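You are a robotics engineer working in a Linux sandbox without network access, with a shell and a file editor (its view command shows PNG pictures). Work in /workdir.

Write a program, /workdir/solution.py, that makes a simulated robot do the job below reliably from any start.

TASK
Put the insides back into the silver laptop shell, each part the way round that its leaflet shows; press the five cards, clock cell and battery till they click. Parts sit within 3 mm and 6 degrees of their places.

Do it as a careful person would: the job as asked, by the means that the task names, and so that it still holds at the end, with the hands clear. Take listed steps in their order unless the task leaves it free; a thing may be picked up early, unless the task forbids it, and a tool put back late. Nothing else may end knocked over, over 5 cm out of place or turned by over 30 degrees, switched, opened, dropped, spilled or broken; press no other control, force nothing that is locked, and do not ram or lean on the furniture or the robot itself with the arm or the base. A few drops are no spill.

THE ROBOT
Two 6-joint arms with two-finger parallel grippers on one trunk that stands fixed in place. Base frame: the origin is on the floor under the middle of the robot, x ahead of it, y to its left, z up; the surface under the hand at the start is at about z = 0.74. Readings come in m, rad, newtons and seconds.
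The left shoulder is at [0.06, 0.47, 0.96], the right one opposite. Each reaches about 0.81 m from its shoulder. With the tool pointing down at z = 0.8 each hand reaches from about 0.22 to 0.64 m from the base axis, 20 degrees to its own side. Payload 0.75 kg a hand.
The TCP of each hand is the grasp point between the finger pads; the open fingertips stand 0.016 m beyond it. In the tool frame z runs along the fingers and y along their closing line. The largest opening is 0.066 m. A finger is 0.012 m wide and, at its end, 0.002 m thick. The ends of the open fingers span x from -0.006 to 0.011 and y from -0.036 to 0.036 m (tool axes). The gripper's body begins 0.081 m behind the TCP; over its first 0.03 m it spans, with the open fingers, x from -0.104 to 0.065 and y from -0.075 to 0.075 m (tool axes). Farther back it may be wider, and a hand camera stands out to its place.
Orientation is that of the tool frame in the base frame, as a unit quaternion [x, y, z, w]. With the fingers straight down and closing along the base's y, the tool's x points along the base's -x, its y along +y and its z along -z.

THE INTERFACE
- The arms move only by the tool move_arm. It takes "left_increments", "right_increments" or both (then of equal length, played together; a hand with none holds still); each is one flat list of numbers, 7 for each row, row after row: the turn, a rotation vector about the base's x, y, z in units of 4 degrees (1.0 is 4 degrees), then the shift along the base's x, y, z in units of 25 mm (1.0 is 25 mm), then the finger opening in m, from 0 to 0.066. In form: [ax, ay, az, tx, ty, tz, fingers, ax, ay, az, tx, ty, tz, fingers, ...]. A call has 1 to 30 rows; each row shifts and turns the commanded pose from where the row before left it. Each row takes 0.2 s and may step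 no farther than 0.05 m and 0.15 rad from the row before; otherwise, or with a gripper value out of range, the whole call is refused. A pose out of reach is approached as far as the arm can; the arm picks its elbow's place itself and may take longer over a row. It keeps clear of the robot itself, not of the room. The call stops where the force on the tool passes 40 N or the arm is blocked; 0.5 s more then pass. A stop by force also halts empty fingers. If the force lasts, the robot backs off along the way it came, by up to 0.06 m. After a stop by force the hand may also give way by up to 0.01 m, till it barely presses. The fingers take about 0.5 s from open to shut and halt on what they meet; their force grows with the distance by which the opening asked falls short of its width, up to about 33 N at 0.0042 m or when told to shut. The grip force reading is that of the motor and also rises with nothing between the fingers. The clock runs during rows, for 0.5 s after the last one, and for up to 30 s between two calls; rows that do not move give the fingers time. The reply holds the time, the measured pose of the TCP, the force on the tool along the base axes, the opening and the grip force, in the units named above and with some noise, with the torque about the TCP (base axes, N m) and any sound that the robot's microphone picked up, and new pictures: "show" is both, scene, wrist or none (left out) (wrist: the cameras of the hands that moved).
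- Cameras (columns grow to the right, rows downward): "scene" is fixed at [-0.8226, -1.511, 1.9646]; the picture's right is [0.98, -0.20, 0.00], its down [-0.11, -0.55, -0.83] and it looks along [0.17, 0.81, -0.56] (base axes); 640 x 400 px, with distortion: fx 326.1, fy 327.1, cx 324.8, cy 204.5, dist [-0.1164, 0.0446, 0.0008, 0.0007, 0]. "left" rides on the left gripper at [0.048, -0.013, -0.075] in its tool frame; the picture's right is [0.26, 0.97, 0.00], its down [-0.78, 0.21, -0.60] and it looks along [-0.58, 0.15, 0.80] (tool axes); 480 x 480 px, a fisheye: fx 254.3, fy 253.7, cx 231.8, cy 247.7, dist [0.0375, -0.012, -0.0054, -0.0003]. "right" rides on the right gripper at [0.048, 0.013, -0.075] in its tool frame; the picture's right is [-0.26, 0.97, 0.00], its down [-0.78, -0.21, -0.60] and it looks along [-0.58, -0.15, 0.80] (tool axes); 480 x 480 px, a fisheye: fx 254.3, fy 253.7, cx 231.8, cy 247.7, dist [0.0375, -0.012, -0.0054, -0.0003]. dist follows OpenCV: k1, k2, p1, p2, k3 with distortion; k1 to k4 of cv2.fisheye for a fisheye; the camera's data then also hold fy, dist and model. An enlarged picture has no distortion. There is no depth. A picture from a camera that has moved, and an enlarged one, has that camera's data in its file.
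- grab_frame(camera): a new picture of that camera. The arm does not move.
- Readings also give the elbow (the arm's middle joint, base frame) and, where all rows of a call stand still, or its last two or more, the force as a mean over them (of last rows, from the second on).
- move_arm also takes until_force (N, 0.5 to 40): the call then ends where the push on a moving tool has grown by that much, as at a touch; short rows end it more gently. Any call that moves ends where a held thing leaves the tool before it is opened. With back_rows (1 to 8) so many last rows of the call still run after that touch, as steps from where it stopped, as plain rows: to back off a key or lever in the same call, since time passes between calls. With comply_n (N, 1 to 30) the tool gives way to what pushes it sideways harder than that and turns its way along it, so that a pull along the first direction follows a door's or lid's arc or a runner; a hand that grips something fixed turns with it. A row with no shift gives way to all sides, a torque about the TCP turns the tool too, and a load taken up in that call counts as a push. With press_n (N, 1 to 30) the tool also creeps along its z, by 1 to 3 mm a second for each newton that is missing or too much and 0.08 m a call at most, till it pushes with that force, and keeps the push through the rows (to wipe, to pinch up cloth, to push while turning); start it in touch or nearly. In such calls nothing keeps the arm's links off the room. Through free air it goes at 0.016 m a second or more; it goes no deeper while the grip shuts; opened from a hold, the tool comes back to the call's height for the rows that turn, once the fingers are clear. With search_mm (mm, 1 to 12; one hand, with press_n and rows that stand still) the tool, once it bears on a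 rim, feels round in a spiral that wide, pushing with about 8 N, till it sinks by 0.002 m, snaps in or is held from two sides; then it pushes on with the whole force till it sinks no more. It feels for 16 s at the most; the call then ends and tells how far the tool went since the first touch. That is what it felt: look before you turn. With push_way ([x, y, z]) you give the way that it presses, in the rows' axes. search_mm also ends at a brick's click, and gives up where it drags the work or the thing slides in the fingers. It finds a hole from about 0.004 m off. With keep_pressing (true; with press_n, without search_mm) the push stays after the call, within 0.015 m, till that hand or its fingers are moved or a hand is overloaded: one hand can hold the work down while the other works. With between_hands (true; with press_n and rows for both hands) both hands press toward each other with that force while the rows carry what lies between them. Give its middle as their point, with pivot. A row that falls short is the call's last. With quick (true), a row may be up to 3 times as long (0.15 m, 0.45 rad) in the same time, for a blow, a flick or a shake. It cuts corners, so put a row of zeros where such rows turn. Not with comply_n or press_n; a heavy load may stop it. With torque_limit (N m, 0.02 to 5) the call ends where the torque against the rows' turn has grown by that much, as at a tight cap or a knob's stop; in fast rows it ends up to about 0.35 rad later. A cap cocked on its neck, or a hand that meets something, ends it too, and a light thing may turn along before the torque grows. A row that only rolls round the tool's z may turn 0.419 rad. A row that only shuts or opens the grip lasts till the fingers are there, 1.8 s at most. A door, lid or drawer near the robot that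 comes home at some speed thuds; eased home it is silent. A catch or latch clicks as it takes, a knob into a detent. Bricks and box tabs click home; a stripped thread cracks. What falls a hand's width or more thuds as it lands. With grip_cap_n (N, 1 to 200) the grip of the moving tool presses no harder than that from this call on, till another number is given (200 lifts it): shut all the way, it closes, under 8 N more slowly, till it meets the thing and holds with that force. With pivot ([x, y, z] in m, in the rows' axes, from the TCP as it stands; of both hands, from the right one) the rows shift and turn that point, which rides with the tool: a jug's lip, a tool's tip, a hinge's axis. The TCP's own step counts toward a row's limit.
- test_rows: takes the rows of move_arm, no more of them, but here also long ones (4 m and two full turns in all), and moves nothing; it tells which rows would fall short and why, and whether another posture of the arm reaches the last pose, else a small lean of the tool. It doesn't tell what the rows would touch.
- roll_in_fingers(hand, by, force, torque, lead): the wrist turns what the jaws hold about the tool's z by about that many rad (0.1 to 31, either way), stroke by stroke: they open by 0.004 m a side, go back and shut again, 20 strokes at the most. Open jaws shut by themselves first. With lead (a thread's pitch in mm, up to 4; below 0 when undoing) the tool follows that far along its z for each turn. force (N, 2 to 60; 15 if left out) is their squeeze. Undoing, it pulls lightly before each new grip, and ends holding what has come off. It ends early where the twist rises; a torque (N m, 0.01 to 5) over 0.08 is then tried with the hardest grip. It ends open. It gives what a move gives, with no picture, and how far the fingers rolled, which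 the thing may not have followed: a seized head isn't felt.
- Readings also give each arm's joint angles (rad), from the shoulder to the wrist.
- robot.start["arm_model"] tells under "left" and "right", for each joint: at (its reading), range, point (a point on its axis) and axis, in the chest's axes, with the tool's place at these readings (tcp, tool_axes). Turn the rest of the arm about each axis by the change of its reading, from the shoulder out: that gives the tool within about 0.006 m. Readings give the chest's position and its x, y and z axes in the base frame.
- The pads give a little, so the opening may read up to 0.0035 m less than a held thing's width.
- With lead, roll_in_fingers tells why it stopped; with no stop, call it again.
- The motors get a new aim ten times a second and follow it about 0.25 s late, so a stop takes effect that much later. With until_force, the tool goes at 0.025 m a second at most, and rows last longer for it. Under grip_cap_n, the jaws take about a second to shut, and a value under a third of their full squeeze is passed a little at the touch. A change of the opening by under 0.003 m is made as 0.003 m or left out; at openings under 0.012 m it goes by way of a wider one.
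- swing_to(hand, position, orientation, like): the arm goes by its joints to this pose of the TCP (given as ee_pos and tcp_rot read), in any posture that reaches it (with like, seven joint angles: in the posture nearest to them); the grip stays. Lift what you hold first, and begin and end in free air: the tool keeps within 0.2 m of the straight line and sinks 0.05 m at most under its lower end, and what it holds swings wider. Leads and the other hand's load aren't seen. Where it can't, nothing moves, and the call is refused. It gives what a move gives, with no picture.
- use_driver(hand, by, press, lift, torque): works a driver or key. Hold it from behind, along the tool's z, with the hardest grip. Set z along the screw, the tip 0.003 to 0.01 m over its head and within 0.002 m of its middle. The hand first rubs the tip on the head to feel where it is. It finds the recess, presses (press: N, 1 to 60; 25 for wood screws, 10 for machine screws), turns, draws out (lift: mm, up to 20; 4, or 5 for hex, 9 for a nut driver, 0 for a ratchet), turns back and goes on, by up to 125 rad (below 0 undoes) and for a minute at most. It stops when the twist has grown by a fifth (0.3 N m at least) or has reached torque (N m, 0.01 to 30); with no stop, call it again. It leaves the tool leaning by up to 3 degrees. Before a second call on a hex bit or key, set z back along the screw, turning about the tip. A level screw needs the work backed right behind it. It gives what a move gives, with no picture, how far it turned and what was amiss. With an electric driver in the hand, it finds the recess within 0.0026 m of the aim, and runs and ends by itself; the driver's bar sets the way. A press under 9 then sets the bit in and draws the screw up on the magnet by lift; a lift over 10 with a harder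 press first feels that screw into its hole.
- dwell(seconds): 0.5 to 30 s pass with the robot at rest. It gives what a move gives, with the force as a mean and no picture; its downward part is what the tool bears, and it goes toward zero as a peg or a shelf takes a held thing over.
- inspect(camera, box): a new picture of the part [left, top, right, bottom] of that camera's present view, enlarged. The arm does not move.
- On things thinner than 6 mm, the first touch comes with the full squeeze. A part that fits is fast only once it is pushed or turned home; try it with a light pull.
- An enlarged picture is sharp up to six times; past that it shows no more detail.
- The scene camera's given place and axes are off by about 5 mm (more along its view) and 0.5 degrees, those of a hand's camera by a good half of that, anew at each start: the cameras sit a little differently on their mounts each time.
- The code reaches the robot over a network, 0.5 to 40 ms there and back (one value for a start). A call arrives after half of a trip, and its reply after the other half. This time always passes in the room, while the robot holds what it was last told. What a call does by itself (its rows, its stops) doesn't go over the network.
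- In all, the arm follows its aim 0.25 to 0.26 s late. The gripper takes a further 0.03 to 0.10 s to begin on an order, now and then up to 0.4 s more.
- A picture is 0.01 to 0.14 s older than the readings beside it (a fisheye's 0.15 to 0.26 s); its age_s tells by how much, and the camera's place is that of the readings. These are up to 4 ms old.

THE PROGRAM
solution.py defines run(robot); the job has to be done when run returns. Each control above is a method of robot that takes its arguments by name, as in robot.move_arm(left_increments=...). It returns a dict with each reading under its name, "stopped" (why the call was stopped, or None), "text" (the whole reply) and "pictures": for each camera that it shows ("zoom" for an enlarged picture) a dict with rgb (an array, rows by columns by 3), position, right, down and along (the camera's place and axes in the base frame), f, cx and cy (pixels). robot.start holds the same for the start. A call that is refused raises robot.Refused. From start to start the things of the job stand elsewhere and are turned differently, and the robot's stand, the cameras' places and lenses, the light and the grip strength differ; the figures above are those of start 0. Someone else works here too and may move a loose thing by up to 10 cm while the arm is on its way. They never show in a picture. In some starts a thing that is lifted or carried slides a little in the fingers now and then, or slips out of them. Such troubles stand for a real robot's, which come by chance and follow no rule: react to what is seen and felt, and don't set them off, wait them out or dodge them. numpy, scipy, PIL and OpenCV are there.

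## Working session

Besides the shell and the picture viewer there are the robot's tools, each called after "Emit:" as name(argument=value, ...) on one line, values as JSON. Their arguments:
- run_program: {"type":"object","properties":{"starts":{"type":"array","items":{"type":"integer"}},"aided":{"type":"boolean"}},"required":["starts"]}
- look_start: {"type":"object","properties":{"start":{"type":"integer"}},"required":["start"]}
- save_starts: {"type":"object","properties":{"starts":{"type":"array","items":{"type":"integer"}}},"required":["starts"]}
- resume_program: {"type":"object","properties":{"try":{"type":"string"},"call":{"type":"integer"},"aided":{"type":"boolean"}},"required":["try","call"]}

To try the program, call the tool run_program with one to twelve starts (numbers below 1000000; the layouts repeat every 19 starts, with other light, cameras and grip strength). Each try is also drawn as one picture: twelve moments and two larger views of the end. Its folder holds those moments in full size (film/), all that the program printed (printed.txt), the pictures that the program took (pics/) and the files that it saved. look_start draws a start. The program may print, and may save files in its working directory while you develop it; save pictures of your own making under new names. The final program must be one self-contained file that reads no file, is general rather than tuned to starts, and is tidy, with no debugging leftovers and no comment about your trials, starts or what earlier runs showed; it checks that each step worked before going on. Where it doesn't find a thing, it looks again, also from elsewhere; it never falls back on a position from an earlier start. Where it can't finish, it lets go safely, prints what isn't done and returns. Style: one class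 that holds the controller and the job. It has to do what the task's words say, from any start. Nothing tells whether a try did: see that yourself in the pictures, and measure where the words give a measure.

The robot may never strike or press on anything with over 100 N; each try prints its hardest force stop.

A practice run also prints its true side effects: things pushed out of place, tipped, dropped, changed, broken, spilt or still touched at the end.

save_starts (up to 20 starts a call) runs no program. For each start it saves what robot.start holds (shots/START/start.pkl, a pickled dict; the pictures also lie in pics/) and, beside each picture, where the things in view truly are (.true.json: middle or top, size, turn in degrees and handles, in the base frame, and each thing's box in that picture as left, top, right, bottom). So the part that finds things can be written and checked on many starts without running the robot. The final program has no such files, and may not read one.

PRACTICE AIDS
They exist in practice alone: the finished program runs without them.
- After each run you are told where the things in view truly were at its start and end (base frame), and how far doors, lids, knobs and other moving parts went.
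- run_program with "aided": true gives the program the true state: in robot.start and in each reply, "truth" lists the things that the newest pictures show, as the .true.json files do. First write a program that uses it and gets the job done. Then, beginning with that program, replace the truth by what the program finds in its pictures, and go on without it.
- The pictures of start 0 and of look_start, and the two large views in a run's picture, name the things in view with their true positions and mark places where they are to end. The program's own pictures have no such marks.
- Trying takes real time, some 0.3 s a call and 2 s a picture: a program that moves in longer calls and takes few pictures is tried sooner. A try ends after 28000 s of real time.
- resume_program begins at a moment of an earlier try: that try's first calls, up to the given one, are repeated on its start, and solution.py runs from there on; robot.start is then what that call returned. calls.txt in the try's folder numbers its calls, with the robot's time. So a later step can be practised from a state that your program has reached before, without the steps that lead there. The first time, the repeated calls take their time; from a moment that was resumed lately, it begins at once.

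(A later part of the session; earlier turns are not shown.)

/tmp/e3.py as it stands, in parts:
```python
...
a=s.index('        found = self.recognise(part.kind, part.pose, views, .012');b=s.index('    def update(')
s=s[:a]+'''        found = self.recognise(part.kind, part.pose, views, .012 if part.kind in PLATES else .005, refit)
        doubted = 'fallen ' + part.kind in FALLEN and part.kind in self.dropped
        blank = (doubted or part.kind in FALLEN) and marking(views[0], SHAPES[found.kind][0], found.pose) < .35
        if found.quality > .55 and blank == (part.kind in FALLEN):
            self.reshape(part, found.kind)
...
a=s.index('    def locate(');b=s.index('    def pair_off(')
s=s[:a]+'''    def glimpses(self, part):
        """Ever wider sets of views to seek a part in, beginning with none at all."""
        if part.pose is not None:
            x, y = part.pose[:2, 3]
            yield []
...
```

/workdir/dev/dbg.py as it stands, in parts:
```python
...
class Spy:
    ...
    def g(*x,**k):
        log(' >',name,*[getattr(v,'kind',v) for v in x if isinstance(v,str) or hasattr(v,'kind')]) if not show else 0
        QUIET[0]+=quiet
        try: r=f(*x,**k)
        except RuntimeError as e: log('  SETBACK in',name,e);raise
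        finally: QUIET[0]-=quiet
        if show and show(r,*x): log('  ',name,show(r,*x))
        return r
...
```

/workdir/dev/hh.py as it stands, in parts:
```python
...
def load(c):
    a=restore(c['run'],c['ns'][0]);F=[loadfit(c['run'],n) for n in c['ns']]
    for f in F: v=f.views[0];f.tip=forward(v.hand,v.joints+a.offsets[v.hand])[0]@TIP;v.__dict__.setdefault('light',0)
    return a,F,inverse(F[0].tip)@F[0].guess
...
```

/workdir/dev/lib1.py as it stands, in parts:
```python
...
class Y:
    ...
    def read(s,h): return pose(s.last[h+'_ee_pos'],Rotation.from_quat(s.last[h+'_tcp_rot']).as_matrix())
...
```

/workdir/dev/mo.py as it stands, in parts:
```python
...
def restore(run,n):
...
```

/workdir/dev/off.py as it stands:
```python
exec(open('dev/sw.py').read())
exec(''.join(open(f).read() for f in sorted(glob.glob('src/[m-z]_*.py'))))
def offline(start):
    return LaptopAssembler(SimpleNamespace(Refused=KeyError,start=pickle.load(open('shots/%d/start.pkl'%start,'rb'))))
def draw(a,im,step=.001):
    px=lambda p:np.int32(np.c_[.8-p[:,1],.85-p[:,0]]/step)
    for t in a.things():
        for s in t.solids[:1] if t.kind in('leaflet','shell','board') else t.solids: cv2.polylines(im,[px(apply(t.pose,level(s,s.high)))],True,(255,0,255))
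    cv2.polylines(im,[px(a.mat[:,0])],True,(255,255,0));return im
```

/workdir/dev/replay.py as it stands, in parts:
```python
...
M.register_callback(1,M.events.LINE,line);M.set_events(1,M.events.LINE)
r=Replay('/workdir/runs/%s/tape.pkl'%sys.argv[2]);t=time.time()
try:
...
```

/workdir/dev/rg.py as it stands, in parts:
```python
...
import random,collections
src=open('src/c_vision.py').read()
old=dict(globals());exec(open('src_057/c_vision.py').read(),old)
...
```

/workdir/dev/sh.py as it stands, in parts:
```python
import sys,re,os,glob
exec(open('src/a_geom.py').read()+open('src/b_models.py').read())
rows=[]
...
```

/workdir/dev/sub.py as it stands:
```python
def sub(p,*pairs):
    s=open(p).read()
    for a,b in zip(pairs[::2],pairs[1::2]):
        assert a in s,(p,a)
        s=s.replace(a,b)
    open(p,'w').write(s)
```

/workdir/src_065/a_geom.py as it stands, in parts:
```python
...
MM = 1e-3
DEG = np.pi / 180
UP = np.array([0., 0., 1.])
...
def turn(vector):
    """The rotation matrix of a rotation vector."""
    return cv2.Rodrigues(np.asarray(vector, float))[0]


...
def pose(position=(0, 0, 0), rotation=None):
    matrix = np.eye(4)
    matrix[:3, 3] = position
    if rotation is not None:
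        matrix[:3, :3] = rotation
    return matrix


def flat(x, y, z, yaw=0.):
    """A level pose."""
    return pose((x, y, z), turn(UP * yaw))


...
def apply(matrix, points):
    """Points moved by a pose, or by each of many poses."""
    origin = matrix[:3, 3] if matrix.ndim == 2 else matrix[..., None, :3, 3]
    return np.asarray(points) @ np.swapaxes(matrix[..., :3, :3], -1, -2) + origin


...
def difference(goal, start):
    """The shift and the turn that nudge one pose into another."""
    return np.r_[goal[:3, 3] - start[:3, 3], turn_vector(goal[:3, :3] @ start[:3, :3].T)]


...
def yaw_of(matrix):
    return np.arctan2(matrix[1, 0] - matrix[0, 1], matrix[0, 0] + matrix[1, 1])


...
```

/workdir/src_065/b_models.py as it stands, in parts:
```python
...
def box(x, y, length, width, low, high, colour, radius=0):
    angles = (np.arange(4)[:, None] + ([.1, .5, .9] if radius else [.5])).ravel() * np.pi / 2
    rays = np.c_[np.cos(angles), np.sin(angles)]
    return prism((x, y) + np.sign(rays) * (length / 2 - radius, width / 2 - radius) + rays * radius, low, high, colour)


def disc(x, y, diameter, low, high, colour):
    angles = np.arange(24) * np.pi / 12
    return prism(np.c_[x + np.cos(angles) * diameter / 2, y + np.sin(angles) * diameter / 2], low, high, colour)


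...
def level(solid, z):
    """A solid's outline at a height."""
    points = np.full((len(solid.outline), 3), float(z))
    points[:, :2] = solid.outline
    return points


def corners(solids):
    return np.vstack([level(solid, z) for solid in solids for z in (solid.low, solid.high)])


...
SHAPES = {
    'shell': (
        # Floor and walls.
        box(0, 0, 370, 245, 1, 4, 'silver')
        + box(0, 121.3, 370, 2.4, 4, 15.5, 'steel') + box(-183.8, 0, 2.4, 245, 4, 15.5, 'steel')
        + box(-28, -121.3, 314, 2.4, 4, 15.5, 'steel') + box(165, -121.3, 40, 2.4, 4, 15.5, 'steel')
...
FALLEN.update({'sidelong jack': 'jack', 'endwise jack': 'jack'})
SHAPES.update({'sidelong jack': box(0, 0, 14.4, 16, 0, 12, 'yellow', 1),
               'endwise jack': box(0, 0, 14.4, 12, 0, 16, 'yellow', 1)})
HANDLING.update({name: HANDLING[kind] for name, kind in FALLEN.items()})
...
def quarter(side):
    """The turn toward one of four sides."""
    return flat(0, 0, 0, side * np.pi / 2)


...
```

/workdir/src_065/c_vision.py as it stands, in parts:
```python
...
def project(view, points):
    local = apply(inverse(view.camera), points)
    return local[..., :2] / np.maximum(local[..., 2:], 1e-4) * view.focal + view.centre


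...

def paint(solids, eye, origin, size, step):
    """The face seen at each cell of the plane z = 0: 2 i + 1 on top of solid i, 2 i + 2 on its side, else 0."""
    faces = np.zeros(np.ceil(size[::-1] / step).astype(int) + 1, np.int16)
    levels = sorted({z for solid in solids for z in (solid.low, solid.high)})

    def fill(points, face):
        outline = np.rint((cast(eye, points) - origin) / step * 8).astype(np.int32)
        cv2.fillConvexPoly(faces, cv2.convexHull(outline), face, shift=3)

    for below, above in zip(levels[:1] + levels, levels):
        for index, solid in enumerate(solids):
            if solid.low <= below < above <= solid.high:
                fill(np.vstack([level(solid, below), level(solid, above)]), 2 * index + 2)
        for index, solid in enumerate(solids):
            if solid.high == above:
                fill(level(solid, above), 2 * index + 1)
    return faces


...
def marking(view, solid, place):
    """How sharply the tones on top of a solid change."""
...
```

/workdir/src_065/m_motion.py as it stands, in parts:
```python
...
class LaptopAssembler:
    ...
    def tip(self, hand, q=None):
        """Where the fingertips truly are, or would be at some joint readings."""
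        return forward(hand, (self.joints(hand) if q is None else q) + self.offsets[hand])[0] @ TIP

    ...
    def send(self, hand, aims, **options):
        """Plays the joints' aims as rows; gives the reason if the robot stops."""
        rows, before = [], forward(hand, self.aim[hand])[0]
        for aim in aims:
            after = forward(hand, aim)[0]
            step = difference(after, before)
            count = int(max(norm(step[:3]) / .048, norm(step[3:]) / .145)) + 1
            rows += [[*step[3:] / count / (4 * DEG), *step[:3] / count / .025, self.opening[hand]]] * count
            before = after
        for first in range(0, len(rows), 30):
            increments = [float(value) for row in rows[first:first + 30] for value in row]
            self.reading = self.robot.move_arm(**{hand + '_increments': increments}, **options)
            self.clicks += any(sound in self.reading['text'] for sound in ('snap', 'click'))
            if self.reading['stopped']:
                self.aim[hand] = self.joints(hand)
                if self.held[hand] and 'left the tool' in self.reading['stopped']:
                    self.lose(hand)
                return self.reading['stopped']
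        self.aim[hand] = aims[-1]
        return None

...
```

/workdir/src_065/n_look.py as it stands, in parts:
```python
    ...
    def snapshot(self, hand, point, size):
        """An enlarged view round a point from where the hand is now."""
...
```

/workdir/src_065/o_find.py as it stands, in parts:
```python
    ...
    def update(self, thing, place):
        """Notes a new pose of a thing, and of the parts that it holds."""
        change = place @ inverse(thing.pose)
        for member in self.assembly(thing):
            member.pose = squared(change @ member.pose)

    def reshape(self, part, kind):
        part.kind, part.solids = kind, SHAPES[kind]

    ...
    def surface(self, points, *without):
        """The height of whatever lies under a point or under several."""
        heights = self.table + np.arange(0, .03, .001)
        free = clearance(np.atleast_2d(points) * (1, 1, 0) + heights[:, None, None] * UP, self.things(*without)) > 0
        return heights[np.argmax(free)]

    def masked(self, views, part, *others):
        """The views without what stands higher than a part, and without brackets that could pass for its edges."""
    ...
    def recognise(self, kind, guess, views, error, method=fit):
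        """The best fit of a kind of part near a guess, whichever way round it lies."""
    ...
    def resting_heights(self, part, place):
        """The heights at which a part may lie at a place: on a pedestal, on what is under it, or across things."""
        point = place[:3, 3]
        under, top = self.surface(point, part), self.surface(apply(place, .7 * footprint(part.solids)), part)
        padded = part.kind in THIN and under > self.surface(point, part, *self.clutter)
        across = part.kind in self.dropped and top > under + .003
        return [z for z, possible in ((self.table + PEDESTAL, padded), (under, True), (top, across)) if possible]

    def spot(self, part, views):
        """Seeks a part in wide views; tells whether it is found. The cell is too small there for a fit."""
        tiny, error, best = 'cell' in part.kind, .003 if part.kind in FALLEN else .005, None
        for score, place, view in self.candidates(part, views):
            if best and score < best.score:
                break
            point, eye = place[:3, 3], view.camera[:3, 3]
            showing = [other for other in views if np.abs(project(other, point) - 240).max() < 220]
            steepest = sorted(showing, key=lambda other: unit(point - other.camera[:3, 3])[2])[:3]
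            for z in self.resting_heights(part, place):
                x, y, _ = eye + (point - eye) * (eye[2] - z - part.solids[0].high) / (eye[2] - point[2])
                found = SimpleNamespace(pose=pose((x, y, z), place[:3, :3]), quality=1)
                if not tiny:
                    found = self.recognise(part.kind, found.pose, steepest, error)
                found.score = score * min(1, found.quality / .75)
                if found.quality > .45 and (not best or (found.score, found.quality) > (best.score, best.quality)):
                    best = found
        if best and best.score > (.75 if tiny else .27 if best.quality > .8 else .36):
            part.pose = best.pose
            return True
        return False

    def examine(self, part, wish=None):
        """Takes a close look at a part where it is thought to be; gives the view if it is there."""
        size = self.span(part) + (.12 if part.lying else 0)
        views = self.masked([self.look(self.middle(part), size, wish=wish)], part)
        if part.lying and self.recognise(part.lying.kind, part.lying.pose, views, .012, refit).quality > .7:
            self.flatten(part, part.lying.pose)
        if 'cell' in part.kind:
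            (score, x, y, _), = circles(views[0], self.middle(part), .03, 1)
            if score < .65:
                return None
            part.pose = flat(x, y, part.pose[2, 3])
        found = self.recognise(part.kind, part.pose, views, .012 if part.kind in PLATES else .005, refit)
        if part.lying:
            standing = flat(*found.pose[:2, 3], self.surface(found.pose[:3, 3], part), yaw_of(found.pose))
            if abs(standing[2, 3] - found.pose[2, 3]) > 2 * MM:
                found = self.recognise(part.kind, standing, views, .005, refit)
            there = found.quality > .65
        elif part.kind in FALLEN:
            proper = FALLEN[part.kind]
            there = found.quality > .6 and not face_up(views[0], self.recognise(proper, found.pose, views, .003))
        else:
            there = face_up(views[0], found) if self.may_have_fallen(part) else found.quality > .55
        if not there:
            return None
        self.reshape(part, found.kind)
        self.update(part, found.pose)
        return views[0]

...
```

```bash
cd /workdir; cat dev/dbg.py dev/job.py dev/full1.py dev/mo.py dev/s.sh; cat /tmp/t4.py; ls /tmp/t*.py
```

```text
import pickle,time,os,sys,traceback
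np.set_printoptions(precision=1,suppress=True,linewidth=220)
LOG=open('log.txt','w');VIEWS=[];NC=[0];VERB=[0];LOC=[0];LIMIT=[1800,700];LAST=[0];REC=[0]
def log(*a): print(NC[0],*a,file=LOG,flush=True)
def pack(v):
    d=dict(vars(v));d.pop('plan',0);d['image']=(np.clip(np.exp(v.image[...,:3])-14+.5,0,255).astype(np.uint8),v.image[...,3]>.5);return d
class Spy:
    def __init__(s,r): s.r=r;s.start=r.start;s.Refused=r.Refused;s.truth=[];s.tape=open('tape.pkl','wb');pickle.dump(dict(r.start),s.tape)
    def __getattr__(s,k):
        def f(**kw):
            if NC[0]>LIMIT[0] or time.process_time()>LIMIT[1]: print('WATCHDOG');raise KeyboardInterrupt
            NC[0]+=1
            try: o=getattr(s.r,k)(**kw)
            except s.Refused as e: log('   REFUSED',e);pickle.dump((k,kw,str(e)),s.tape);raise
            pickle.dump((k,kw,dict(o)),s.tape);s.tape.flush();s.truth=o.get('truth') or s.truth
            if o.get('stopped'): log('   STOPPED',o['stopped'])
            for l in o['text'].split('\n'):
                if l.strip() and not l.startswith(('clock','left_','right_','chest ','left joints','right joints','stopped','stops so')) and k not in('inspect','grab_frame'): log('   TEXT',l[:300])
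            return o
        return f
def d6(d): return '[%.1f %.1f %.1f | %.1f %.1f %.1f]'%(*d[:3]*1e3,*d[3:]/DEG)
_fit=fit;QUIET=[0]
def fit(solids,guess,views,doubt,error=4*MM):
    f=LAST[0]=_fit(solids,guess,views,doubt,error)
    if not QUIET[0]:
        k=([k for k,s in SHAPES.items() if len(s)==len(solids) and s[0].high==solids[0].high and np.allclose(np.ptp(s[0].outline,axis=0),np.ptp(solids[0].outline,axis=0))]+['?'])[0]
        log('     fit',k,'q%.2f n%d'%(f.quality,f.count),d6(difference(inverse(guess)@f.pose,np.eye(4))),'z%.1f'%(f.pose[2,3]*1e3-740))
        pickle.dump((NC[0],k,[pack(v) for v in views],solids,guess,f.pose,doubt,error),open('fit%04d_%d.pkl'%(NC[0],len(VIEWS)),'wb'));VIEWS.append(0)
    return f
_marking=marking
def marking(view,solid,place):
    m=_marking(view,solid,place);log('   marking %.2f'%m,solid.colour);pickle.dump((NC[0],'mark',[pack(view)],[solid],place,place,0,0),open('mark%04d.pkl'%NC[0],'wb'));return m
def trace(a,name,show=None,quiet=False):
    f=getattr(a,name)
    def g(*x,**k):
        log(' >',name,*[getattr(v,'kind',v) for v in x if isinstance(v,str) or hasattr(v,'kind')]) if not show else 0
        QUIET[0]+=quiet
        try: r=f(*x,**k)
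        except RuntimeError as e: log('  SETBACK in',name,e);raise
        finally: QUIET[0]-=quiet
        if show and show(r,*x): log('  ',name,show(r,*x))
        return r
    setattr(a,name,g)
def save(a,tag):
    pickle.dump(({k:v for k,v in vars(a).items() if k not in('robot','reading','troubles') and not callable(v)},NC[0]),open('state%04d.pkl'%NC[0],'wb'));log('STATE',tag,'t=%.0f cpu=%.0f'%(a.reading['clock'],time.process_time()))
def begin(robot,state=None):
    spy=Spy(robot)
    if state:
        d,n=pickle.load(open('/workdir/runs/'+state,'rb'));NC[0]=n
        a=LaptopAssembler(SimpleNamespace(Refused=robot.Refused,start=pickle.load(open('/workdir/shots/0/start.pkl','rb'))));vars(a).update(d);a.robot=spy;a.reading=robot.start
    else: a=LaptopAssembler(spy)
    for p in a.parts: p.solids=SHAPES[p.kind]
    for n in('calibrate','sweep','spot'): trace(a,n,quiet=True)
    for n in('pick','insert','put_down','stand_up','lay_down','nudge','review','follow_shell','tip_over'): trace(a,n)
    ch=a.chart
    a.chart=lambda V:(pickle.dump(([pack(v) for v in V],NC[0],a.shell.pose,spy.truth),open('V%04d.pkl'%NC[0],'wb')),ch(V))
    lo=a.locate
    def locate(p,*x):
        save(a,p.kind);QUIET[0]+=p.kind not in('hinge','upright caddy','upright drive')
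        try: lo(p,*x)
        except RuntimeError as e: log('  SETBACK in locate',e);raise
        finally: QUIET[0]=0
        log('  at',d6(difference(p.pose,flat(0,0,.74))),*[(t['centre'],t['yaw'],t['tilt']) for t in spy.truth if p.kind.split()[-1] in t['name']])
    a.locate=locate
    trace(a,'shove',lambda r,p,w:'%s %.1f to %s'%(w.hand,norm((w.places[-1]-w.places[0])[:3,3])*1e3,d6(difference(p.pose,flat(0,0,.74)))))
    trace(a,'make_room')
    trace(a,'examine',lambda r,p,*x:'%s %s q%.2f %s %s'%(p.kind,bool(r),REC[0].quality,d6(difference(REC[0].pose,flat(0,0,.74))),[(t['centre'],t['yaw'],t['tilt']) for t in spy.truth if p.kind.split()[-1] in t['name']]) if not r or a.dropped&{p.kind.split()[-1]} else '')
    trace(a,'recognise',lambda r,*x:REC.__setitem__(0,r) or '')
    lg=a.let_go
    a.let_go=lambda:(log('LETGO',traceback.format_exc().strip().split('\n')[-1][:200]),lg())
    trace(a,'route',lambda r,p,*x:'%s c%.1f %s w%.0f tip%s lean%.0f %s'%(p.kind,r.cost,r.hand,r.width*1e3,r.tip[:3,3]*1e3,np.degrees(np.arcsin(r.tip[2,0])),'' if r.relay is None else 'RELAY %s %s'%(d6(difference(r.relay,flat(0,0,.74))),'TOW' if r.towed else 'ROUGH' if r.rough else '')))
    trace(a,'pinch',lambda r,h,p:'gap %.1f F %.1f'%(r*1e3,a.reading[h+'_finger_force']))
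    trace(a,'lower',lambda r,h,g,*x:'h %.1f miss %s bear %.1f/%.1f'%(r*1e3,a.steering(h,g)[0]*1e3,a.bearing(h),x[-1]))
    st=a.steering;last=[0]
    def steering(h,g):
        r=st(h,g)
        if VERB[0] and last[0]!=NC[0]: last[0]=NC[0];log('       .',r[0]*1e3,'%.1f'%a.bearing(h))
        return r
    a.steering=steering
    trace(a,'hop',lambda r,h,g,*x:'miss %s'%(a.steering(h,g)[0]*1e3))
    trace(a,'press',lambda r,p:'%s %s'%(p.kind,p.clicked))
    trace(a,'inspect',lambda r,p:'%s %s %s'%(p.kind,r,d6(difference(LAST[0].pose,np.eye(4)))+d6(difference(inverse(p.base.pose@p.home)@p.pose,np.eye(4)))))
    trace(a,'register',lambda r,*x:LOC.__setitem__(0,r) or '')
    return a
def report(a):
    save(a,'end');print('t=%.0f'%a.reading['clock'],'NOT DONE:',[(p.kind,p.trouble) for p in a.parts if not a.done(p)])
def job(a,parts):
    for p in parts:
        if p.kind=='caddy' and FRESH[0]: a.sweep()
        if not a.done(p): a.work_on(p)
    report(a)
FRESH=[1]
def run(robot):
    a=begin(robot)
    try: a.run()
    except KeyboardInterrupt: pass
    report(a)
# mosaic of sweeps with the charted clutter: python3 dev/mo.py runs/X/V0080.pkl ...
exec(open('dev/ce.py').read())
def loadF(f):
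    V,n,shell,truth=pickle.load(open(f,'rb'));out=[]
    for d in V:
        rgb,m=d['image'];out.append(SimpleNamespace(**{**d,'image':np.dstack([tones(rgb),m.astype(np.float32)])}))
    l=0
    for v in out: l=v.light=daylight(v.image,l)
    return out,n,shell,truth
def mos(V,step=.0015,x1=1.0):
    X,Y=np.meshgrid(np.arange(x1,.12,-step),np.arange(.8,-.72,-step),indexing='ij');P=np.dstack([X,Y,0*X+.748]);best=np.full(X.shape,-9.);out=np.zeros(X.shape+(3,),np.uint8)
    for v in V:
        im=sample(v.image,project(v,P));r=unit(P-v.camera[:3,3]);s=np.where(im[...,3]>.99,-r[...,2],-10);m=s>best;best[m]=s[m];out[m]=np.clip(np.exp(im[m][:,:3])-14,0,255)
    return out
if __name__=='__main__':
    ims=[]
    for f in sys.argv[1:]:
        V,n,shell,truth=loadF(f);a=offline(0);a.shell.pose=shell;a.table=shell[2,3];a.chart(V);im=mos(V)
        px=lambda p:np.int32(np.c_[(.8-p[:,1])/.0015,(1.0-p[:,0])/.0015])
        for t in a.clutter:
            for s in t.solids[:1]+t.solids[-1:]: cv2.polylines(im,[px(s.outline)],True,(255,0,0),1)
        cv2.polylines(im,[px(a.mat[:,0])],True,(0,255,0),1);cv2.putText(im,f,(5,15),0,.5,(255,0,255));ims.append(im)
    cols=2 if len(ims)>2 else 1
    while len(ims)%cols: ims.append(0*ims[0])
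    cv2.imwrite('/tmp/a.png',np.vstack([np.hstack(ims[i:i+cols]) for i in range(0,len(ims),cols)])[...,::-1])
def restore(run,n):
    st=[s for s in sorted(glob.glob(run+'/state*.pkl')) if int(s[-8:-4])<=n][-1]
    a=offline(0);d,_=pickle.load(open(st,'rb'));vars(a).update(d)
    a.shell.solids=SHAPES['shell']
    for t in a.clutter+a.bare+[p.lying for p in a.parts if p.lying]:
        for s in t.solids: s.bounds=s.outline.min(0),s.outline.max(0)
    for p in a.parts: p.solids=SHAPES[p.kind];vars(p).setdefault('shunned',[]);vars(p).setdefault('misses',0)
    return a
# detail of a stretch of a log: s.sh RUN FROM TO [width]
awk -v a=$2 -v b=$3 '$1>=a && $1<=b' /workdir/runs/$1/log.txt | grep -v -e 'fit .* q0\.[0-3]' | awk '{k=$0; sub(/\[.*/,"",k); sub(/q[0-9.]+ n[0-9]+/,"",k); if(k!=l) print; l=k}' | cut -c1-${4:-130}
__name__='x'; exec(open('dev/mo.py').read())
np.set_printoptions(precision=1,suppress=True,linewidth=200)
def unp(d):
    rgb,m=d['image'];return SimpleNamespace(**{**d,'image':np.dstack([tones(rgb),m.astype(np.float32)])})
# all marking views of the cell that show no marks
models={'plain':SHAPES['cell'],
 'bevel':disc(0,0,20,0,2.6,'metal')+disc(0,0,18.8,2.6,3.2,'metal'),
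 'dark':disc(0,0,20,0,2.6,'black')+disc(0,0,18.8,2.6,3.2,'metal'),
 'small':disc(0,0,18.9,0,3.2,'metal')}
for f in sorted(glob.glob('runs/*/mark*.pkl')):
    _,_,(v,),(s,),place,*_=pickle.load(open(f,'rb'))
    if s.colour!='metal': continue
    v=unp(v);m=marking(v,s,place)
    if m>.04: continue
    out=[]
    for k,sol in models.items():
        r=refit(sol,place,[v],doubts('cell',.005,.004,.1,.1),.005);r=refit(sol,r.pose,[v],doubts('cell',.005,.004,.1,.1),.005)
        out.append('%s z%.1f q%.2f'%(k,r.pose[2,3]*1e3-740,r.quality))
    print(f[5:],place[:3,3]*1e3,'m%.3f'%m,out)
/tmp/t.py
/tmp/t1.py
/tmp/t2.py
/tmp/t3.py
/tmp/t4.py
```

```bash
cd /workdir; bash dev/s.sh 065_start109 480 640 220 | cut -c1-260 | head -120
```

```text
482    lower h 3.6 miss [-0.4 -0.5 -3.6 -0.7] bear 5.1/5.0
483    hop miss [-0.7  0.9 -4.  -2.8]
490    lower h 3.7 miss [-0.3 -0.1 -3.7  2.9] bear 6.5/5.0
491    hop miss [-0.4 -1.3 -3.7 -4.9]
496    lower h 3.6 miss [ 0.3 -0.2 -3.6  1.2] bear 5.9/5.0
497    hop miss [ 0.1  0.3 -3.9 -0.7]
499    lower h 3.7 miss [ 0.1  0.3 -3.7 -0.7] bear 5.1/5.0
500    hop miss [-0.4  0.6 -3.7 -2.8]
509    lower h 3.6 miss [ 0.1  0.3 -3.6 -5.1] bear 5.7/5.0
510    hop miss [ 1.3  0.2 -3.7 -0.9]
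516    lower h 3.7 miss [ 0.5 -0.3 -3.7 -0.7] bear 5.3/5.0
517    hop miss [-0.4  1.5 -3.6  1.5]
519    lower h 3.5 miss [-0.9 -0.2 -3.5  1.1] bear 5.2/5.0
520    hop miss [ 0.   0.4 -3.7  3.3]
526    lower h 3.6 miss [-0.7 -0.6 -3.6 -6.9] bear 5.1/5.0
531      fit ? q0.92 n350 [-0.5 -0.2 0.3 | -0.0 -0.0 0.1] z9.3
531      fit memory q0.84 n390 [0.2 -0.3 1.7 | -0.4 -0.4 0.4] z-738.3
531    inspect memory True [0.2 -0.3 1.9 | -1.1 -0.4 0.4][0.2 -0.3 -0.0 | -0.0 -0.0 0.4]
534    TEXT heard: snap
535    press memory True
535 STATE memory t=950 cpu=105
537    examine memory False q0.36 [507.8 -226.6 7.9 | -0.9 0.8 -90.7] [([0.506, -0.222, 0.753], -90.0, 52), ([0.455, -0.059, 0.754], -90.0, 0)]
539    examine fallen memory True q0.37 [504.7 -228.2 -11.5 | -0.2 -3.9 -90.4] [([0.506, -0.222, 0.753], -90.0, 52), ([0.455, -0.059, 0.754], -90.0, 0)]
539  > make_room fallen memory
539 STATE radio t=956 cpu=106
541   at [439.0 -266.4 13.7 | -0.4 0.3 -90.6]
541    route radio c7.2 right w27 tip[-0.   0.  -0.3] lean0 RELAY [257.2 -1.4 1.2 | 0.0 -0.0 178.8] 
541  > pick radio
543      fit radio q0.85 n663 [0.1 -0.4 0.1 | -0.5 0.7 0.1] z13.8
545    lower h 0.4 miss [ 2.5  1.1 -0.4  1.8] bear 2.1/5.4
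546    pinch gap 26.4 F 9.6
548      fit radio q0.81 n560 [0.1 -0.5 -0.3 | 0.0 0.8 0.7] z31.1
548    route radio c6.9 right w27 tip[1.5 0.4 0.5] lean1 RELAY [257.2 -1.4 1.2 | 0.0 0.0 -151.2] 
548  > put_down right
550      fit radio q0.97 n676 [-0.3 -0.1 0.1 | 0.2 -1.6 0.0] z26.6
554    lower h 2.6 miss [ 0.4  0.1 -2.6 -1.2] bear 8.3/5.3
557 STATE memory t=987 cpu=109
559    examine memory False q0.39 [506.2 -228.1 -11.4 | 1.3 -5.2 -90.4] [([0.506, -0.222, 0.753], -90.0, 52), ([0.455, -0.059, 0.754], -90.0, 0)]
561    examine fallen memory True q0.35 [506.3 -228.3 -12.4 | -0.7 -3.9 -90.4] [([0.506, -0.222, 0.753], -90.0, 52), ([0.455, -0.059, 0.754], -90.0, 0)]
561  > make_room fallen memory
561 STATE speaker t=994 cpu=110
563   at [610.5 -280.9 1.8 | -0.4 -0.2 5.5] ([0.702, 0.376, 0.746], -73.0, 0) ([0.609, -0.274, 0.746], -174.0, 0)
563    route speaker c4.7 right w38 tip[0.3 0.  7. ] lean-12 RELAY [285.9 -62.0 1.2 | 0.0 0.0 -1.2] 
563  > pick speaker
565      fit speaker q0.88 n473 [-0.2 0.3 -1.1 | -0.3 0.1 -0.2] z0.7
569    lower h -1.6 miss [1.7 0.3 1.6 1.8] bear 2.4/4.7
570    hop miss [-1.8 -0.6 -2.6 -2.6]
572    lower h -2.7 miss [ 2.4  1.7  2.7 -1.6] bear 2.1/4.7
573    pinch gap 37.0 F 22.0
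575      fit speaker q0.81 n344 [-0.0 0.4 -0.3 | 0.1 -0.3 0.2] z20.0
575    route speaker c4.2 right w38 tip[-1.9 -0.4  5.4] lean-11 RELAY [285.9 -62.0 1.2 | 0.0 0.0 -1.2] 
575  > put_down right
577      fit speaker q0.73 n314 [-0.1 -0.0 -0.3 | -0.0 -0.2 -0.0] z27.9
586    lower h 0.1 miss [-0.   0.2 -0.1  0.8] bear 5.4/5.4
589 STATE memory t=1038 cpu=112
591    examine memory False q0.40 [504.5 -233.0 -19.9 | 11.4 -10.4 88.0] [([0.506, -0.222, 0.753], -90.0, 52), ([0.455, -0.059, 0.754], -90.0, 0)]
593    examine fallen memory True q0.37 [505.5 -228.5 -14.3 | -0.6 -3.4 -90.4] [([0.506, -0.222, 0.753], -90.0, 52), ([0.455, -0.059, 0.754], -90.0, 0)]
593  > make_room fallen memory
593 STATE modem t=1046 cpu=113
595   at [437.8 -331.3 13.3 | 0.0 -0.4 89.5]
595    route modem c7.2 right w22 tip[-0.3  0.   0.2] lean6 RELAY [254.1 -151.3 1.2 | 0.0 -0.0 28.8] 
595  > pick modem
598      fit modem q0.89 n762 [0.2 -0.1 -0.5 | 0.1 0.3 -0.0] z12.8
601    lower h 0.2 miss [-1.4  0.1 -0.2 -1.9] bear 2.6/5.4
602    pinch gap 21.3 F 9.2
604      fit modem q0.68 n476 [0.5 0.3 0.6 | -1.0 0.4 0.9] z32.0
604    route modem c6.9 right w22 tip[-0.4 -0.2  0.7] lean5 RELAY [254.7 -121.4 1.2 | 0.0 -0.0 28.8] 
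604  > put_down right
605    STOPPED stopped in row 17 (right hand): the held thing left the tool; the commanded pose is now the measured one
605   SETBACK in put_down it slipped out of the fingers
605   SETBACK in make_room it slipped out of the fingers
605   SETBACK in locate it slipped out of the fingers
605 LETGO RuntimeError: it slipped out of the fingers
605  > follow_shell
607      fit ? q0.91 n898 [0.5 -0.2 0.4 | -0.1 -0.1 0.1] z1.6
607 STATE memory t=1076 cpu=117
609    examine memory False q0.45 [502.4 -233.0 -20.2 | 15.7 -10.7 87.5] [([0.506, -0.222, 0.753], -90.0, 52), ([0.455, -0.059, 0.754], -90.0, 0)]
611    examine fallen memory True q0.32 [505.7 -228.4 -13.1 | -1.2 -2.5 -90.5] [([0.506, -0.222, 0.753], -90.0, 52), ([0.455, -0.059, 0.754], -90.0, 0)]
611  > make_room fallen memory
611 STATE storage t=1081 cpu=118
613   at [533.2 -396.1 13.8 | -0.4 -0.2 -90.6]
613    route storage c7.5 right w42 tip[-0.3  0.   0.2] lean6 RELAY [367.5 -484.3 1.2 | 0.0 0.0 -1.1] 
613  > pick storage
615      fit storage q1.00 n786 [-0.0 0.4 -0.6 | -0.2 0.5 -0.0] z13.2
619    lower h -0.6 miss [ 0.7  0.3  0.6 -2.2] bear 2.4/5.0
620    pinch gap 41.4 F 9.6
622      fit storage q0.98 n708 [-0.2 0.3 -0.0 | -0.6 0.4 -0.2] z31.3
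622    route storage c7.3 right w42 tip[-0.1 -0.3  0.5] lean6 RELAY [367.5 -484.3 1.2 | 0.0 0.0 -1.1] 
622  > put_down right
624      fit storage q0.99 n713 [-0.1 0.0 0.2 | -0.1 -0.2 0.2] z27.6
634    lower h 0.8 miss [-0.1  0.3 -0.8  0.6] bear 8.5/5.7
637 STATE memory t=1120 cpu=120
639    examine memory False q0.39 [502.6 -232.4 -19.9 | 10.3 -10.5 89.1] [([0.506, -0.222, 0.753], -90.0, 52), ([0.455, -0.059, 0.754], -90.0, 0)]
```

```bash
cd /workdir; cat dev/ce.py dev/pic.py dev/flip.py dev/high.py; ls dev; ls runs/065_start109 | grep -v -e '^fit' -e '^state' -e '^mark' | head -30; ls runs/065_start109 | grep mark
```

```text
exec(open('dev/off.py').read())
def loadS(r):
    f=sorted(glob.glob(r+'/V*.pkl'))[0]
    V,n,shell,truth=pickle.load(open(f,'rb'));out=[]
    for d in V:
        rgb,m=d['image'];out.append(SimpleNamespace(**{**d,'image':np.dstack([tones(rgb),m.astype(np.float32)])}))
    l=0
    for v in out: l=v.light=daylight(v.image,l)
    return out,n,shell,truth
SETS=sorted({f.rsplit('/',1)[0] for f in glob.glob('runs/*/V*.pkl')})
def setup(r):
    V,n,shell,truth=loadS(r);a=offline(int(r.split('start')[1])%19);a.shell.pose=shell;a.table=shell[2,3]
    for v in V: v.plan=survey(v,v.point,.19,.001)
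    a.chart(V);return a,V
import glob,cv2,numpy as np,sys
r='/workdir/runs/'+sys.argv[1]
L=open(r+'/calls.txt').read().split('\n')
k=[int(l.split()[0]) for l in L if l.endswith('inspect')]
F=sorted(glob.glob(r+'/pics/*zoom*.png'),key=lambda f:int(f.split('/')[-1].split('_')[0]))
ims=[]
for n in sys.argv[2:]:
    i=np.argmin(np.abs(np.array(k)-int(n)));im=cv2.resize(cv2.imread(F[i]),(400,400));cv2.putText(im,str(k[i]),(5,15),0,.5,(255,0,255));ims.append(im)
while len(ims)>4 and len(ims)%4: ims.append(0*ims[0])
cv2.imwrite('/tmp/a.png',np.vstack([np.hstack(ims[i:i+4]) for i in range(0,len(ims),4)]))
def which(robot):
    import glob
    for f in glob.glob('/workdir/shots/*/start.pkl'):
        s=pickle.load(open(f,'rb'))
        if max(norm(np.subtract(s[h+'_ee_pos'],robot.start[h+'_ee_pos'])) for h in HANDS)<.0006: return int(f.split('/')[-2])
def flips(a,kinds):
    a.calibrate();a.sweep()
    for k in kinds:
        p=[p for p in a.parts if p.kind==k.strip('!') and not p.placed][0]
        if k[0]=='!':
            try:
                for _ in range(3):
                    a.locate(p);log('DEVFLIP',k);n=a.tip_over;done=[]
                    a.tip_over=lambda h:(n(h),done.append(1))
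                    a.reshape(p,'fallen '+k[1:]);q=_fit0[0]=1
                    try: a.fetch(p)
                    finally: a.reshape(p,k[1:]);a.tip_over=n;_fit0[0]=0
                    if done: break
            except a.troubles as e: log('DEVFAIL',e);a.let_go()
            a.dropped.add(p.kind);p.shunned=[]
        a.work_on(p)
_fit0=[0];_refit=refit
def refit(solids,guess,views,doubt,error=4*MM):
    return SimpleNamespace(pose=guess,quality=1,count=99) if _fit0[0] else _refit(solids,guess,views,doubt,error)
def run(robot):
    n=which(robot);a=begin(robot);log('START',n)
    try:
        if n in FLIPS: flips(a,FLIPS[n])
        else: a.run()
    except KeyboardInterrupt: pass
    report(a)
_pushing=LaptopAssembler.pushing
def pushing(self,part,side,places,heights=None):
    if part.kind=='drive' and heights and len(heights)>1: return None
    return _pushing(self,part,side,places,heights)
LaptopAssembler.pushing=pushing
F.pkl
Fb.pkl
ba.py
body.pkl
bt.py
c1.py
c2.py
c3.py
cal3.pkl
cal3.py
cal4.py
ce.py
ck.py
ck2.py
dbg.py
dortho.py
dpick.py
dshow.py
e1.py
e2.py
e3.py
e4.py
e5.py
e6.py
e7.py
e8.py
e9.py
ef.py
fg.py
fg2.py
fg3.py
fg4.py
fing.py
fingers.pkl
flip.py
fr.py
fr2.py
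fr3.py
full1.py
h1.py
h2.py
h3.py
h4.py
hh.py
high.py
hinges.pkl
id1.py
id2.py
id3.py
ih.py
insp.py
insp2.py
job.py
k1.py
k2.py
k3.py
k4.py
kerr.py
kin.py
lag.py
leaf.png
lg.sh
lib0.py
lib1.py
lib2.py
lint.py
m1.py
mem.py
mk.sh
mo.py
off.py
p1.py
p2.py
p3.py
p4.py
pads.py
pic.py
pl1.py
pl2.py
pl3.py
plot.py
r_part.py
r_shell.py
relay.py
replay.py
rf.py
rg.py
ro.py
s.sh
s19.py
sf.py
sh.py
sheet.py
shell_ba.pkl
shell_sw.pkl
shm.py
show.py
sm.py
sp.py
st.py
stitch.py
su.py
su2.py
sub.py
sw.py
sw2.py
sweep.py
t1.py
t10.py
t11.py
t12.py
t13.py
t14.py
t16.py
t17.py
t18.py
t19.py
t2.py
t20.py
t21.py
t22.py
t23.py
t24.py
t25.py
t3.py
t30.py
t31.py
t32.py
t33.py
t34.py
t35.py
t4.py
t5.py
t6.py
t7.py
t8.py
t9.py
up.py
up2.py
up3.py
up4.py
up5.py
v1.py
v2.py
v3.py
v4.py
v5.py
v6.py
v7.py
v8.py
vis.py
wrap.py
V0080.pkl
V0251.pkl
V0419.pkl
V0984.pkl
V1122.pkl
V1681.pkl
calls.txt
film
film.png
log.txt
pics
printed.txt
solution.py
tape.pkl
mark0211.pkl
mark0215.pkl
mark0253.pkl
mark0421.pkl
mark0754.pkl
mark1683.pkl
mark1687.pkl
mark1691.pkl
mark1695.pkl
mark1699.pkl
mark1703.pkl
mark1707.pkl
mark1711.pkl
mark1715.pkl
mark1719.pkl
mark1723.pkl
mark1727.pkl
mark1731.pkl
mark1735.pkl
```

```bash
cd /workdir; cat dev/off.py; cat > dev/va.py <<'EOF'
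# viewat(a,run,n): the view that the program took at (or just before) call n
exec(open('dev/mo.py').read().replace("__name__=='__main__'","False"))
TAPES={}
def tape(run):
    if run not in TAPES:
        f=open(run+'/tape.pkl','rb');T=[pickle.load(f)]
        while True:
            try: T.append(pickle.load(f))
            except Exception: break
        TAPES[run]=T
    return TAPES[run]
def viewat(a,run,n,point=None,size=.1):
    T=tape(run)
    while T[n][0]!='inspect': n-=1
    m=n
    while T[m][0]!='move_arm' or isinstance(T[m][2],str): m-=1
    hand=T[n][1]['camera'];a.reading=T[m][2];a.robot=SimpleNamespace(inspect=lambda **k:T[n][2])
    a.truth=T[n][2].get('truth')
    return a.snapshot(hand,a.tip(hand)[:3,3]-UP*.1 if point is None else point,size)
def rgb(v): return np.clip(np.exp(v.image[...,:3])-14,0,255).astype(np.uint8)
def drawn(v,solids,place,col=(255,0,255),im=None):
    im=rgb(v).copy() if im is None else im
    for s in solids:
        for z in {s.low,s.high}: cv2.polylines(im,[np.int32(project(v,apply(place,level(s,z)))*8)],True,col,1,cv2.LINE_AA,3)
    return im
def d6(d): return '[%.1f %.1f %.1f | %.1f %.1f %.1f]'%(*d[:3]*1e3,*d[3:]/DEG)
def show(ims,cols=4):
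    ims=[cv2.resize(i,(400,400)) for i in ims]
    while len(ims)>cols and len(ims)%cols: ims.append(0*ims[0])
    cv2.imwrite('/tmp/a.png',np.vstack([np.hstack(ims[i:i+cols]) for i in range(0,len(ims),cols)])[...,::-1])
EOF
python3 dev/pic.py 065_start109 537 591 1683 1687; grep -n 'examine' runs/065_start109/log.txt | awk -F: '{print $2}' | cut -c1-200 | sed -n '1,8p;28,44p'
```

```text
exec(open('dev/sw.py').read())
exec(''.join(open(f).read() for f in sorted(glob.glob('src/[m-z]_*.py'))))
def offline(start):
    return LaptopAssembler(SimpleNamespace(Refused=KeyError,start=pickle.load(open('shots/%d/start.pkl'%start,'rb'))))
def draw(a,im,step=.001):
    px=lambda p:np.int32(np.c_[.8-p[:,1],.85-p[:,0]]/step)
    for t in a.things():
        for s in t.solids[:1] if t.kind in('leaflet','shell','board') else t.solids: cv2.polylines(im,[px(apply(t.pose,level(s,s.high)))],True,(255,0,255))
    cv2.polylines(im,[px(a.mat[:,0])],True,(255,255,0));return im
205    examine chip False q0.23 [478.9 -48.9 15.0 | -0.1 0.1 138.8] [([0.483, -0.07, 0.757], -168.0, 6)]
207    examine fallen chip False q0.19 [479.8 -47.6 14.2 | 0.1 -0.3 -133.0] [([0.483, -0.07, 0.757], -168.0, 6)]
211    examine fallen chip False q0.80 [486.8 -74.6 19.0 | 4.6 -5.1 -168.6] [([0.483, -0.07, 0.757], -168.0, 6)]
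215    examine fallen chip False q0.77 [486.6 -74.7 19.2 | 4.3 -4.4 -168.7] [([0.483, -0.07, 0.757], -168.0, 6)]
253    examine chip True q0.64 [487.2 -73.9 18.5 | 1.1 -3.7 -168.7] [([0.483, -0.07, 0.757], -168.0, 6)]
308    examine pipe False q0.08 [569.7 284.7 2.5 | 2.6 1.1 167.3] [([0.543, 0.25, 0.75], 176.0, 2)]
312    examine pipe True q0.77 [548.8 245.3 3.1 | 5.3 1.8 175.4] [([0.543, 0.25, 0.75], 176.0, 2)]
344    examine pipe True q0.74 [470.5 76.4 8.8 | -3.6 -2.4 -90.1] [([0.467, 0.079, 0.756], -90.0, 3)]
692    examine memory False q0.48 [504.8 -232.2 -18.6 | 14.8 -8.9 87.8] [([0.506, -0.222, 0.753], -90.0, 52), ([0.455, -0.059, 0.754], -90.0, 0)]
694    examine fallen memory True q0.39 [506.0 -228.2 -11.0 | -1.6 -2.0 -90.6] [([0.506, -0.222, 0.753], -90.0, 52), ([0.455, -0.059, 0.754], -90.0, 0)]
700    examine memory False q0.40 [505.1 -227.7 -10.0 | -1.8 -2.3 -90.5] [([0.506, -0.222, 0.753], -90.0, 52), ([0.455, -0.059, 0.754], -90.0, 0)]
702    examine fallen memory True q0.36 [505.9 -228.4 -12.8 | -0.2 -1.6 -90.5] [([0.506, -0.222, 0.753], -90.0, 52), ([0.455, -0.059, 0.754], -90.0, 0)]
748    examine modem False q0.08 [258.5 -126.8 1.8 | 0.0 0.1 123.9] []
750    examine fallen modem False q0.09 [257.9 -127.5 1.5 | 0.0 0.0 120.6] []
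754    examine modem True q1.00 [276.2 -145.2 2.1 | 0.5 -0.0 34.6] []
885    examine port False q0.02 [217.1 -425.6 0.7 | -0.4 1.2 177.7] [([0.222, -0.47, 0.744], -176.0, 0)]
994    examine caddy False q0.25 [392.6 353.5 1.2 | -0.1 0.2 81.1] [([0.391, 0.385, 0.745], 83.0, 0)]
1080    examine memory False q0.41 [507.3 -227.5 4.0 | 4.8 3.9 -90.2] [([0.506, -0.226, 0.754], -90.0, 60), ([0.455, -0.065, 0.754], -90.0, 0)]
1082    examine fallen memory False q0.54 [508.1 -227.1 2.3 | -1.4 -2.0 -90.6] [([0.506, -0.226, 0.754], -90.0, 60), ([0.455, -0.065, 0.754], -90.0, 0)]
1683    examine memory True q0.96 [511.2 -229.9 4.5 | 10.2 10.8 -90.8] [([0.51, -0.225, 0.746], -90.0, 16), ([0.457, -0.053, 0.754], -90.0, 0)]
1687    examine memory True q0.95 [511.0 -229.7 5.1 | 12.9 13.5 -90.4] [([0.51, -0.225, 0.746], -90.0, 16), ([0.457, -0.053, 0.754], -90.0, 0)]
1691    examine memory True q0.96 [510.7 -230.1 5.1 | 13.0 14.0 -90.3] [([0.51, -0.225, 0.746], -90.0, 16), ([0.457, -0.053, 0.754], -90.0, 0)]
1695    examine memory True q0.96 [510.7 -230.2 5.1 | 13.1 13.9 -90.3] [([0.51, -0.225, 0.746], -90.0, 16), ([0.457, -0.053, 0.754], -90.0, 0)]
1699    examine memory True q0.96 [510.8 -230.1 5.1 | 13.5 14.0 -90.3] [([0.51, -0.225, 0.746], -90.0, 16), ([0.457, -0.053, 0.754], -90.0, 0)]
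1703    examine memory True q0.96 [510.7 -230.2 5.1 | 13.3 14.2 -90.3] [([0.51, -0.225, 0.746], -90.0, 16), ([0.457, -0.053, 0.754], -90.0, 0)]
```

View /tmp/a.png

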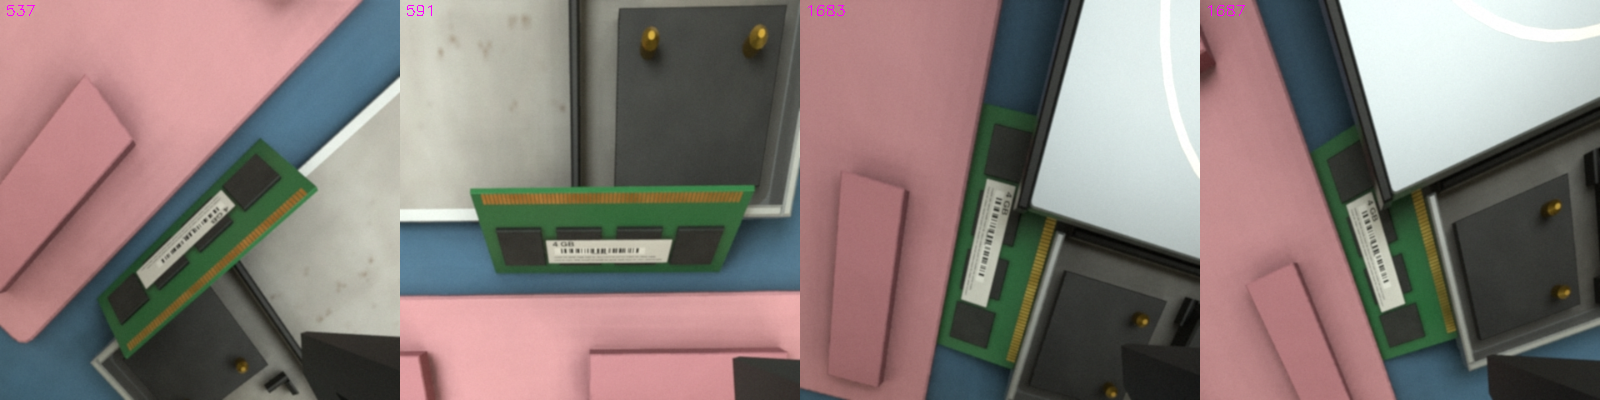

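```bash
cd /workdir; cat dev/sub.py; cat > /tmp/e1.py <<'EOF'
exec(open('dev/sub.py').read())
sub('src/b_models.py',
"""SHAPES.update({'sidelong jack': box(0, 0, 14.4, 16, 0, 12, 'yellow', 1),
""","""SHAPES.update({'fallen cell': disc(0, 0, 20, 0, 2.6, 'black') + disc(0, 0, 18.8, 2.6, 3.2, 'metal'),
               'sidelong jack': box(0, 0, 14.4, 16, 0, 12, 'yellow', 1),
""")
sub('src/c_vision.py',
'''def paint(solids''','''def sighted_at(view, point, z):
    """The point at a height that a view shows in the same spot as a given one."""
    eye = view.camera[:3, 3]
    return eye + (point - eye) * (eye[2] - z) / (eye[2] - point[2])


def paint(solids''')
sub('src/o_find.py',
"""            point, eye = place[:3, 3], view.camera[:3, 3]
""","""            point = place[:3, 3]
""",
"""                x, y, _ = eye + (point - eye) * (eye[2] - z - part.solids[0].high) / (eye[2] - point[2])
""","""                x, y, _ = sighted_at(view, point, z + part.solids[0].high)
""",
'''    def examine(self, part, wish=None):''','''    def reconsider(self, part, found, views):
        """The fit of a small part that has fallen: not sunk in the ground, and leaning on something if that fits."""
        point, yaw = found.pose[:3, 3], yaw_of(found.pose)
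        ground, size = self.surface(point, part, *self.clutter), np.ptp(corners(part.solids), axis=0)
        if point[2] < self.table - 2.5 * MM:
            found = self.recognise(part.kind, flat(*sighted_at(views[0], point, ground), yaw), views, .003)
        if not .25 < found.quality < .8:
            return found
        fits = []
        for side, tilt in product(range(4), np.radians([25, 45, 65])):
            middle = sighted_at(views[0], point, ground + size[side % 2] / 2 * np.sin(tilt))
            guess = flat(*middle, yaw) @ quarter(side) @ pose(rotation=turn([0, tilt, 0])) @ quarter(-side)
            fits.append(self.recognise(part.kind, guess, views, .005))
        best = max(fits, key=merit)
        return best if best.quality > max(.7, found.quality + .1) else found

    def examine(self, part, wish=None):''')
EOF
python3 /tmp/e1.py; cat > /tmp/t5.py <<'EOF'
exec(open('dev/va.py').read())
import time
R='runs/065_start109';ims=[]
for n in (537,591,692,1080):
    a=restore(R,n);p=[p for p in a.parts if p.kind=='memory' and not p.placed][0]
    for kind in('memory','fallen memory'):
        a.reshape(p,kind);p.pose=flat(.505,-.228,a.table+.004,-np.pi/2)
        V=a.masked([viewat(a,R,n)],p);t=time.time()
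        f=a.recognise(p.kind,p.pose,V,.005,refit);g=a.reconsider(p,f,V)
        print(n,kind,'q%.2f n%d'%(f.quality,f.count),d6(difference(f.pose,flat(0,0,.74))),'->','q%.2f n%d'%(g.quality,g.count),d6(difference(g.pose,flat(0,0,.74))),'tilt %.0f'%np.degrees(np.arccos(g.pose[2,2])),'%.1fs'%(time.time()-t),'mark %.2f'%marking(V[0],SHAPES['memory'][0],g.pose))
        ims.append(drawn(V[0],p.solids,g.pose))
show(ims)
EOF
python3 /tmp/t5.py
```

```text
def sub(p,*pairs):
    s=open(p).read()
    for a,b in zip(pairs[::2],pairs[1::2]):
        assert a in s,(p,a)
        s=s.replace(a,b)
    open(p,'w').write(s)
537 memory q0.45 n266 [507.8 -227.4 5.5 | 9.2 9.1 -91.1] -> q0.78 n522 [507.8 -225.9 12.9 | 41.1 40.4 -84.1] tilt 52 3.8s mark 0.26
537 fallen memory q0.71 n147 [500.1 -227.8 -9.2 | -1.1 -3.8 -90.6] -> q0.71 n143 [500.1 -227.8 -9.7 | -0.9 -2.3 -90.6] tilt 2 0.5s mark 0.30
591 memory q0.33 n184 [507.2 -227.0 5.8 | 0.7 -2.0 -90.4] -> q0.73 n504 [507.2 -226.4 11.9 | 41.1 40.8 -84.2] tilt 52 3.7s mark 0.27
591 fallen memory q0.51 n109 [506.8 -226.9 5.2 | 0.4 -0.2 -90.6] -> q0.79 n275 [508.3 -229.3 7.4 | -27.3 -24.5 -87.6] tilt 33 0.5s mark 0.31
692 memory q0.39 n207 [507.6 -226.7 7.4 | -0.5 -0.6 -90.6] -> q0.75 n496 [507.6 -226.0 12.4 | 40.9 40.7 -84.3] tilt 52 3.6s mark 0.27
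692 fallen memory q0.53 n112 [507.5 -226.7 5.3 | 0.5 -0.2 -90.6] -> q0.81 n285 [508.7 -228.8 7.0 | -25.3 -22.3 -88.0] tilt 30 0.5s mark 0.30
1080 memory q0.42 n217 [507.4 -227.3 7.3 | 11.5 10.9 -89.9] -> q0.42 n217 [507.4 -227.3 7.3 | 11.5 10.9 -89.9] tilt 14 3.4s mark 0.29
1080 fallen memory q0.51 n100 [502.8 -226.8 4.1 | 0.0 0.2 -90.6] -> q0.51 n100 [502.8 -226.8 4.1 | 0.0 0.2 -90.6] tilt 0 0.4s mark 0.28
```

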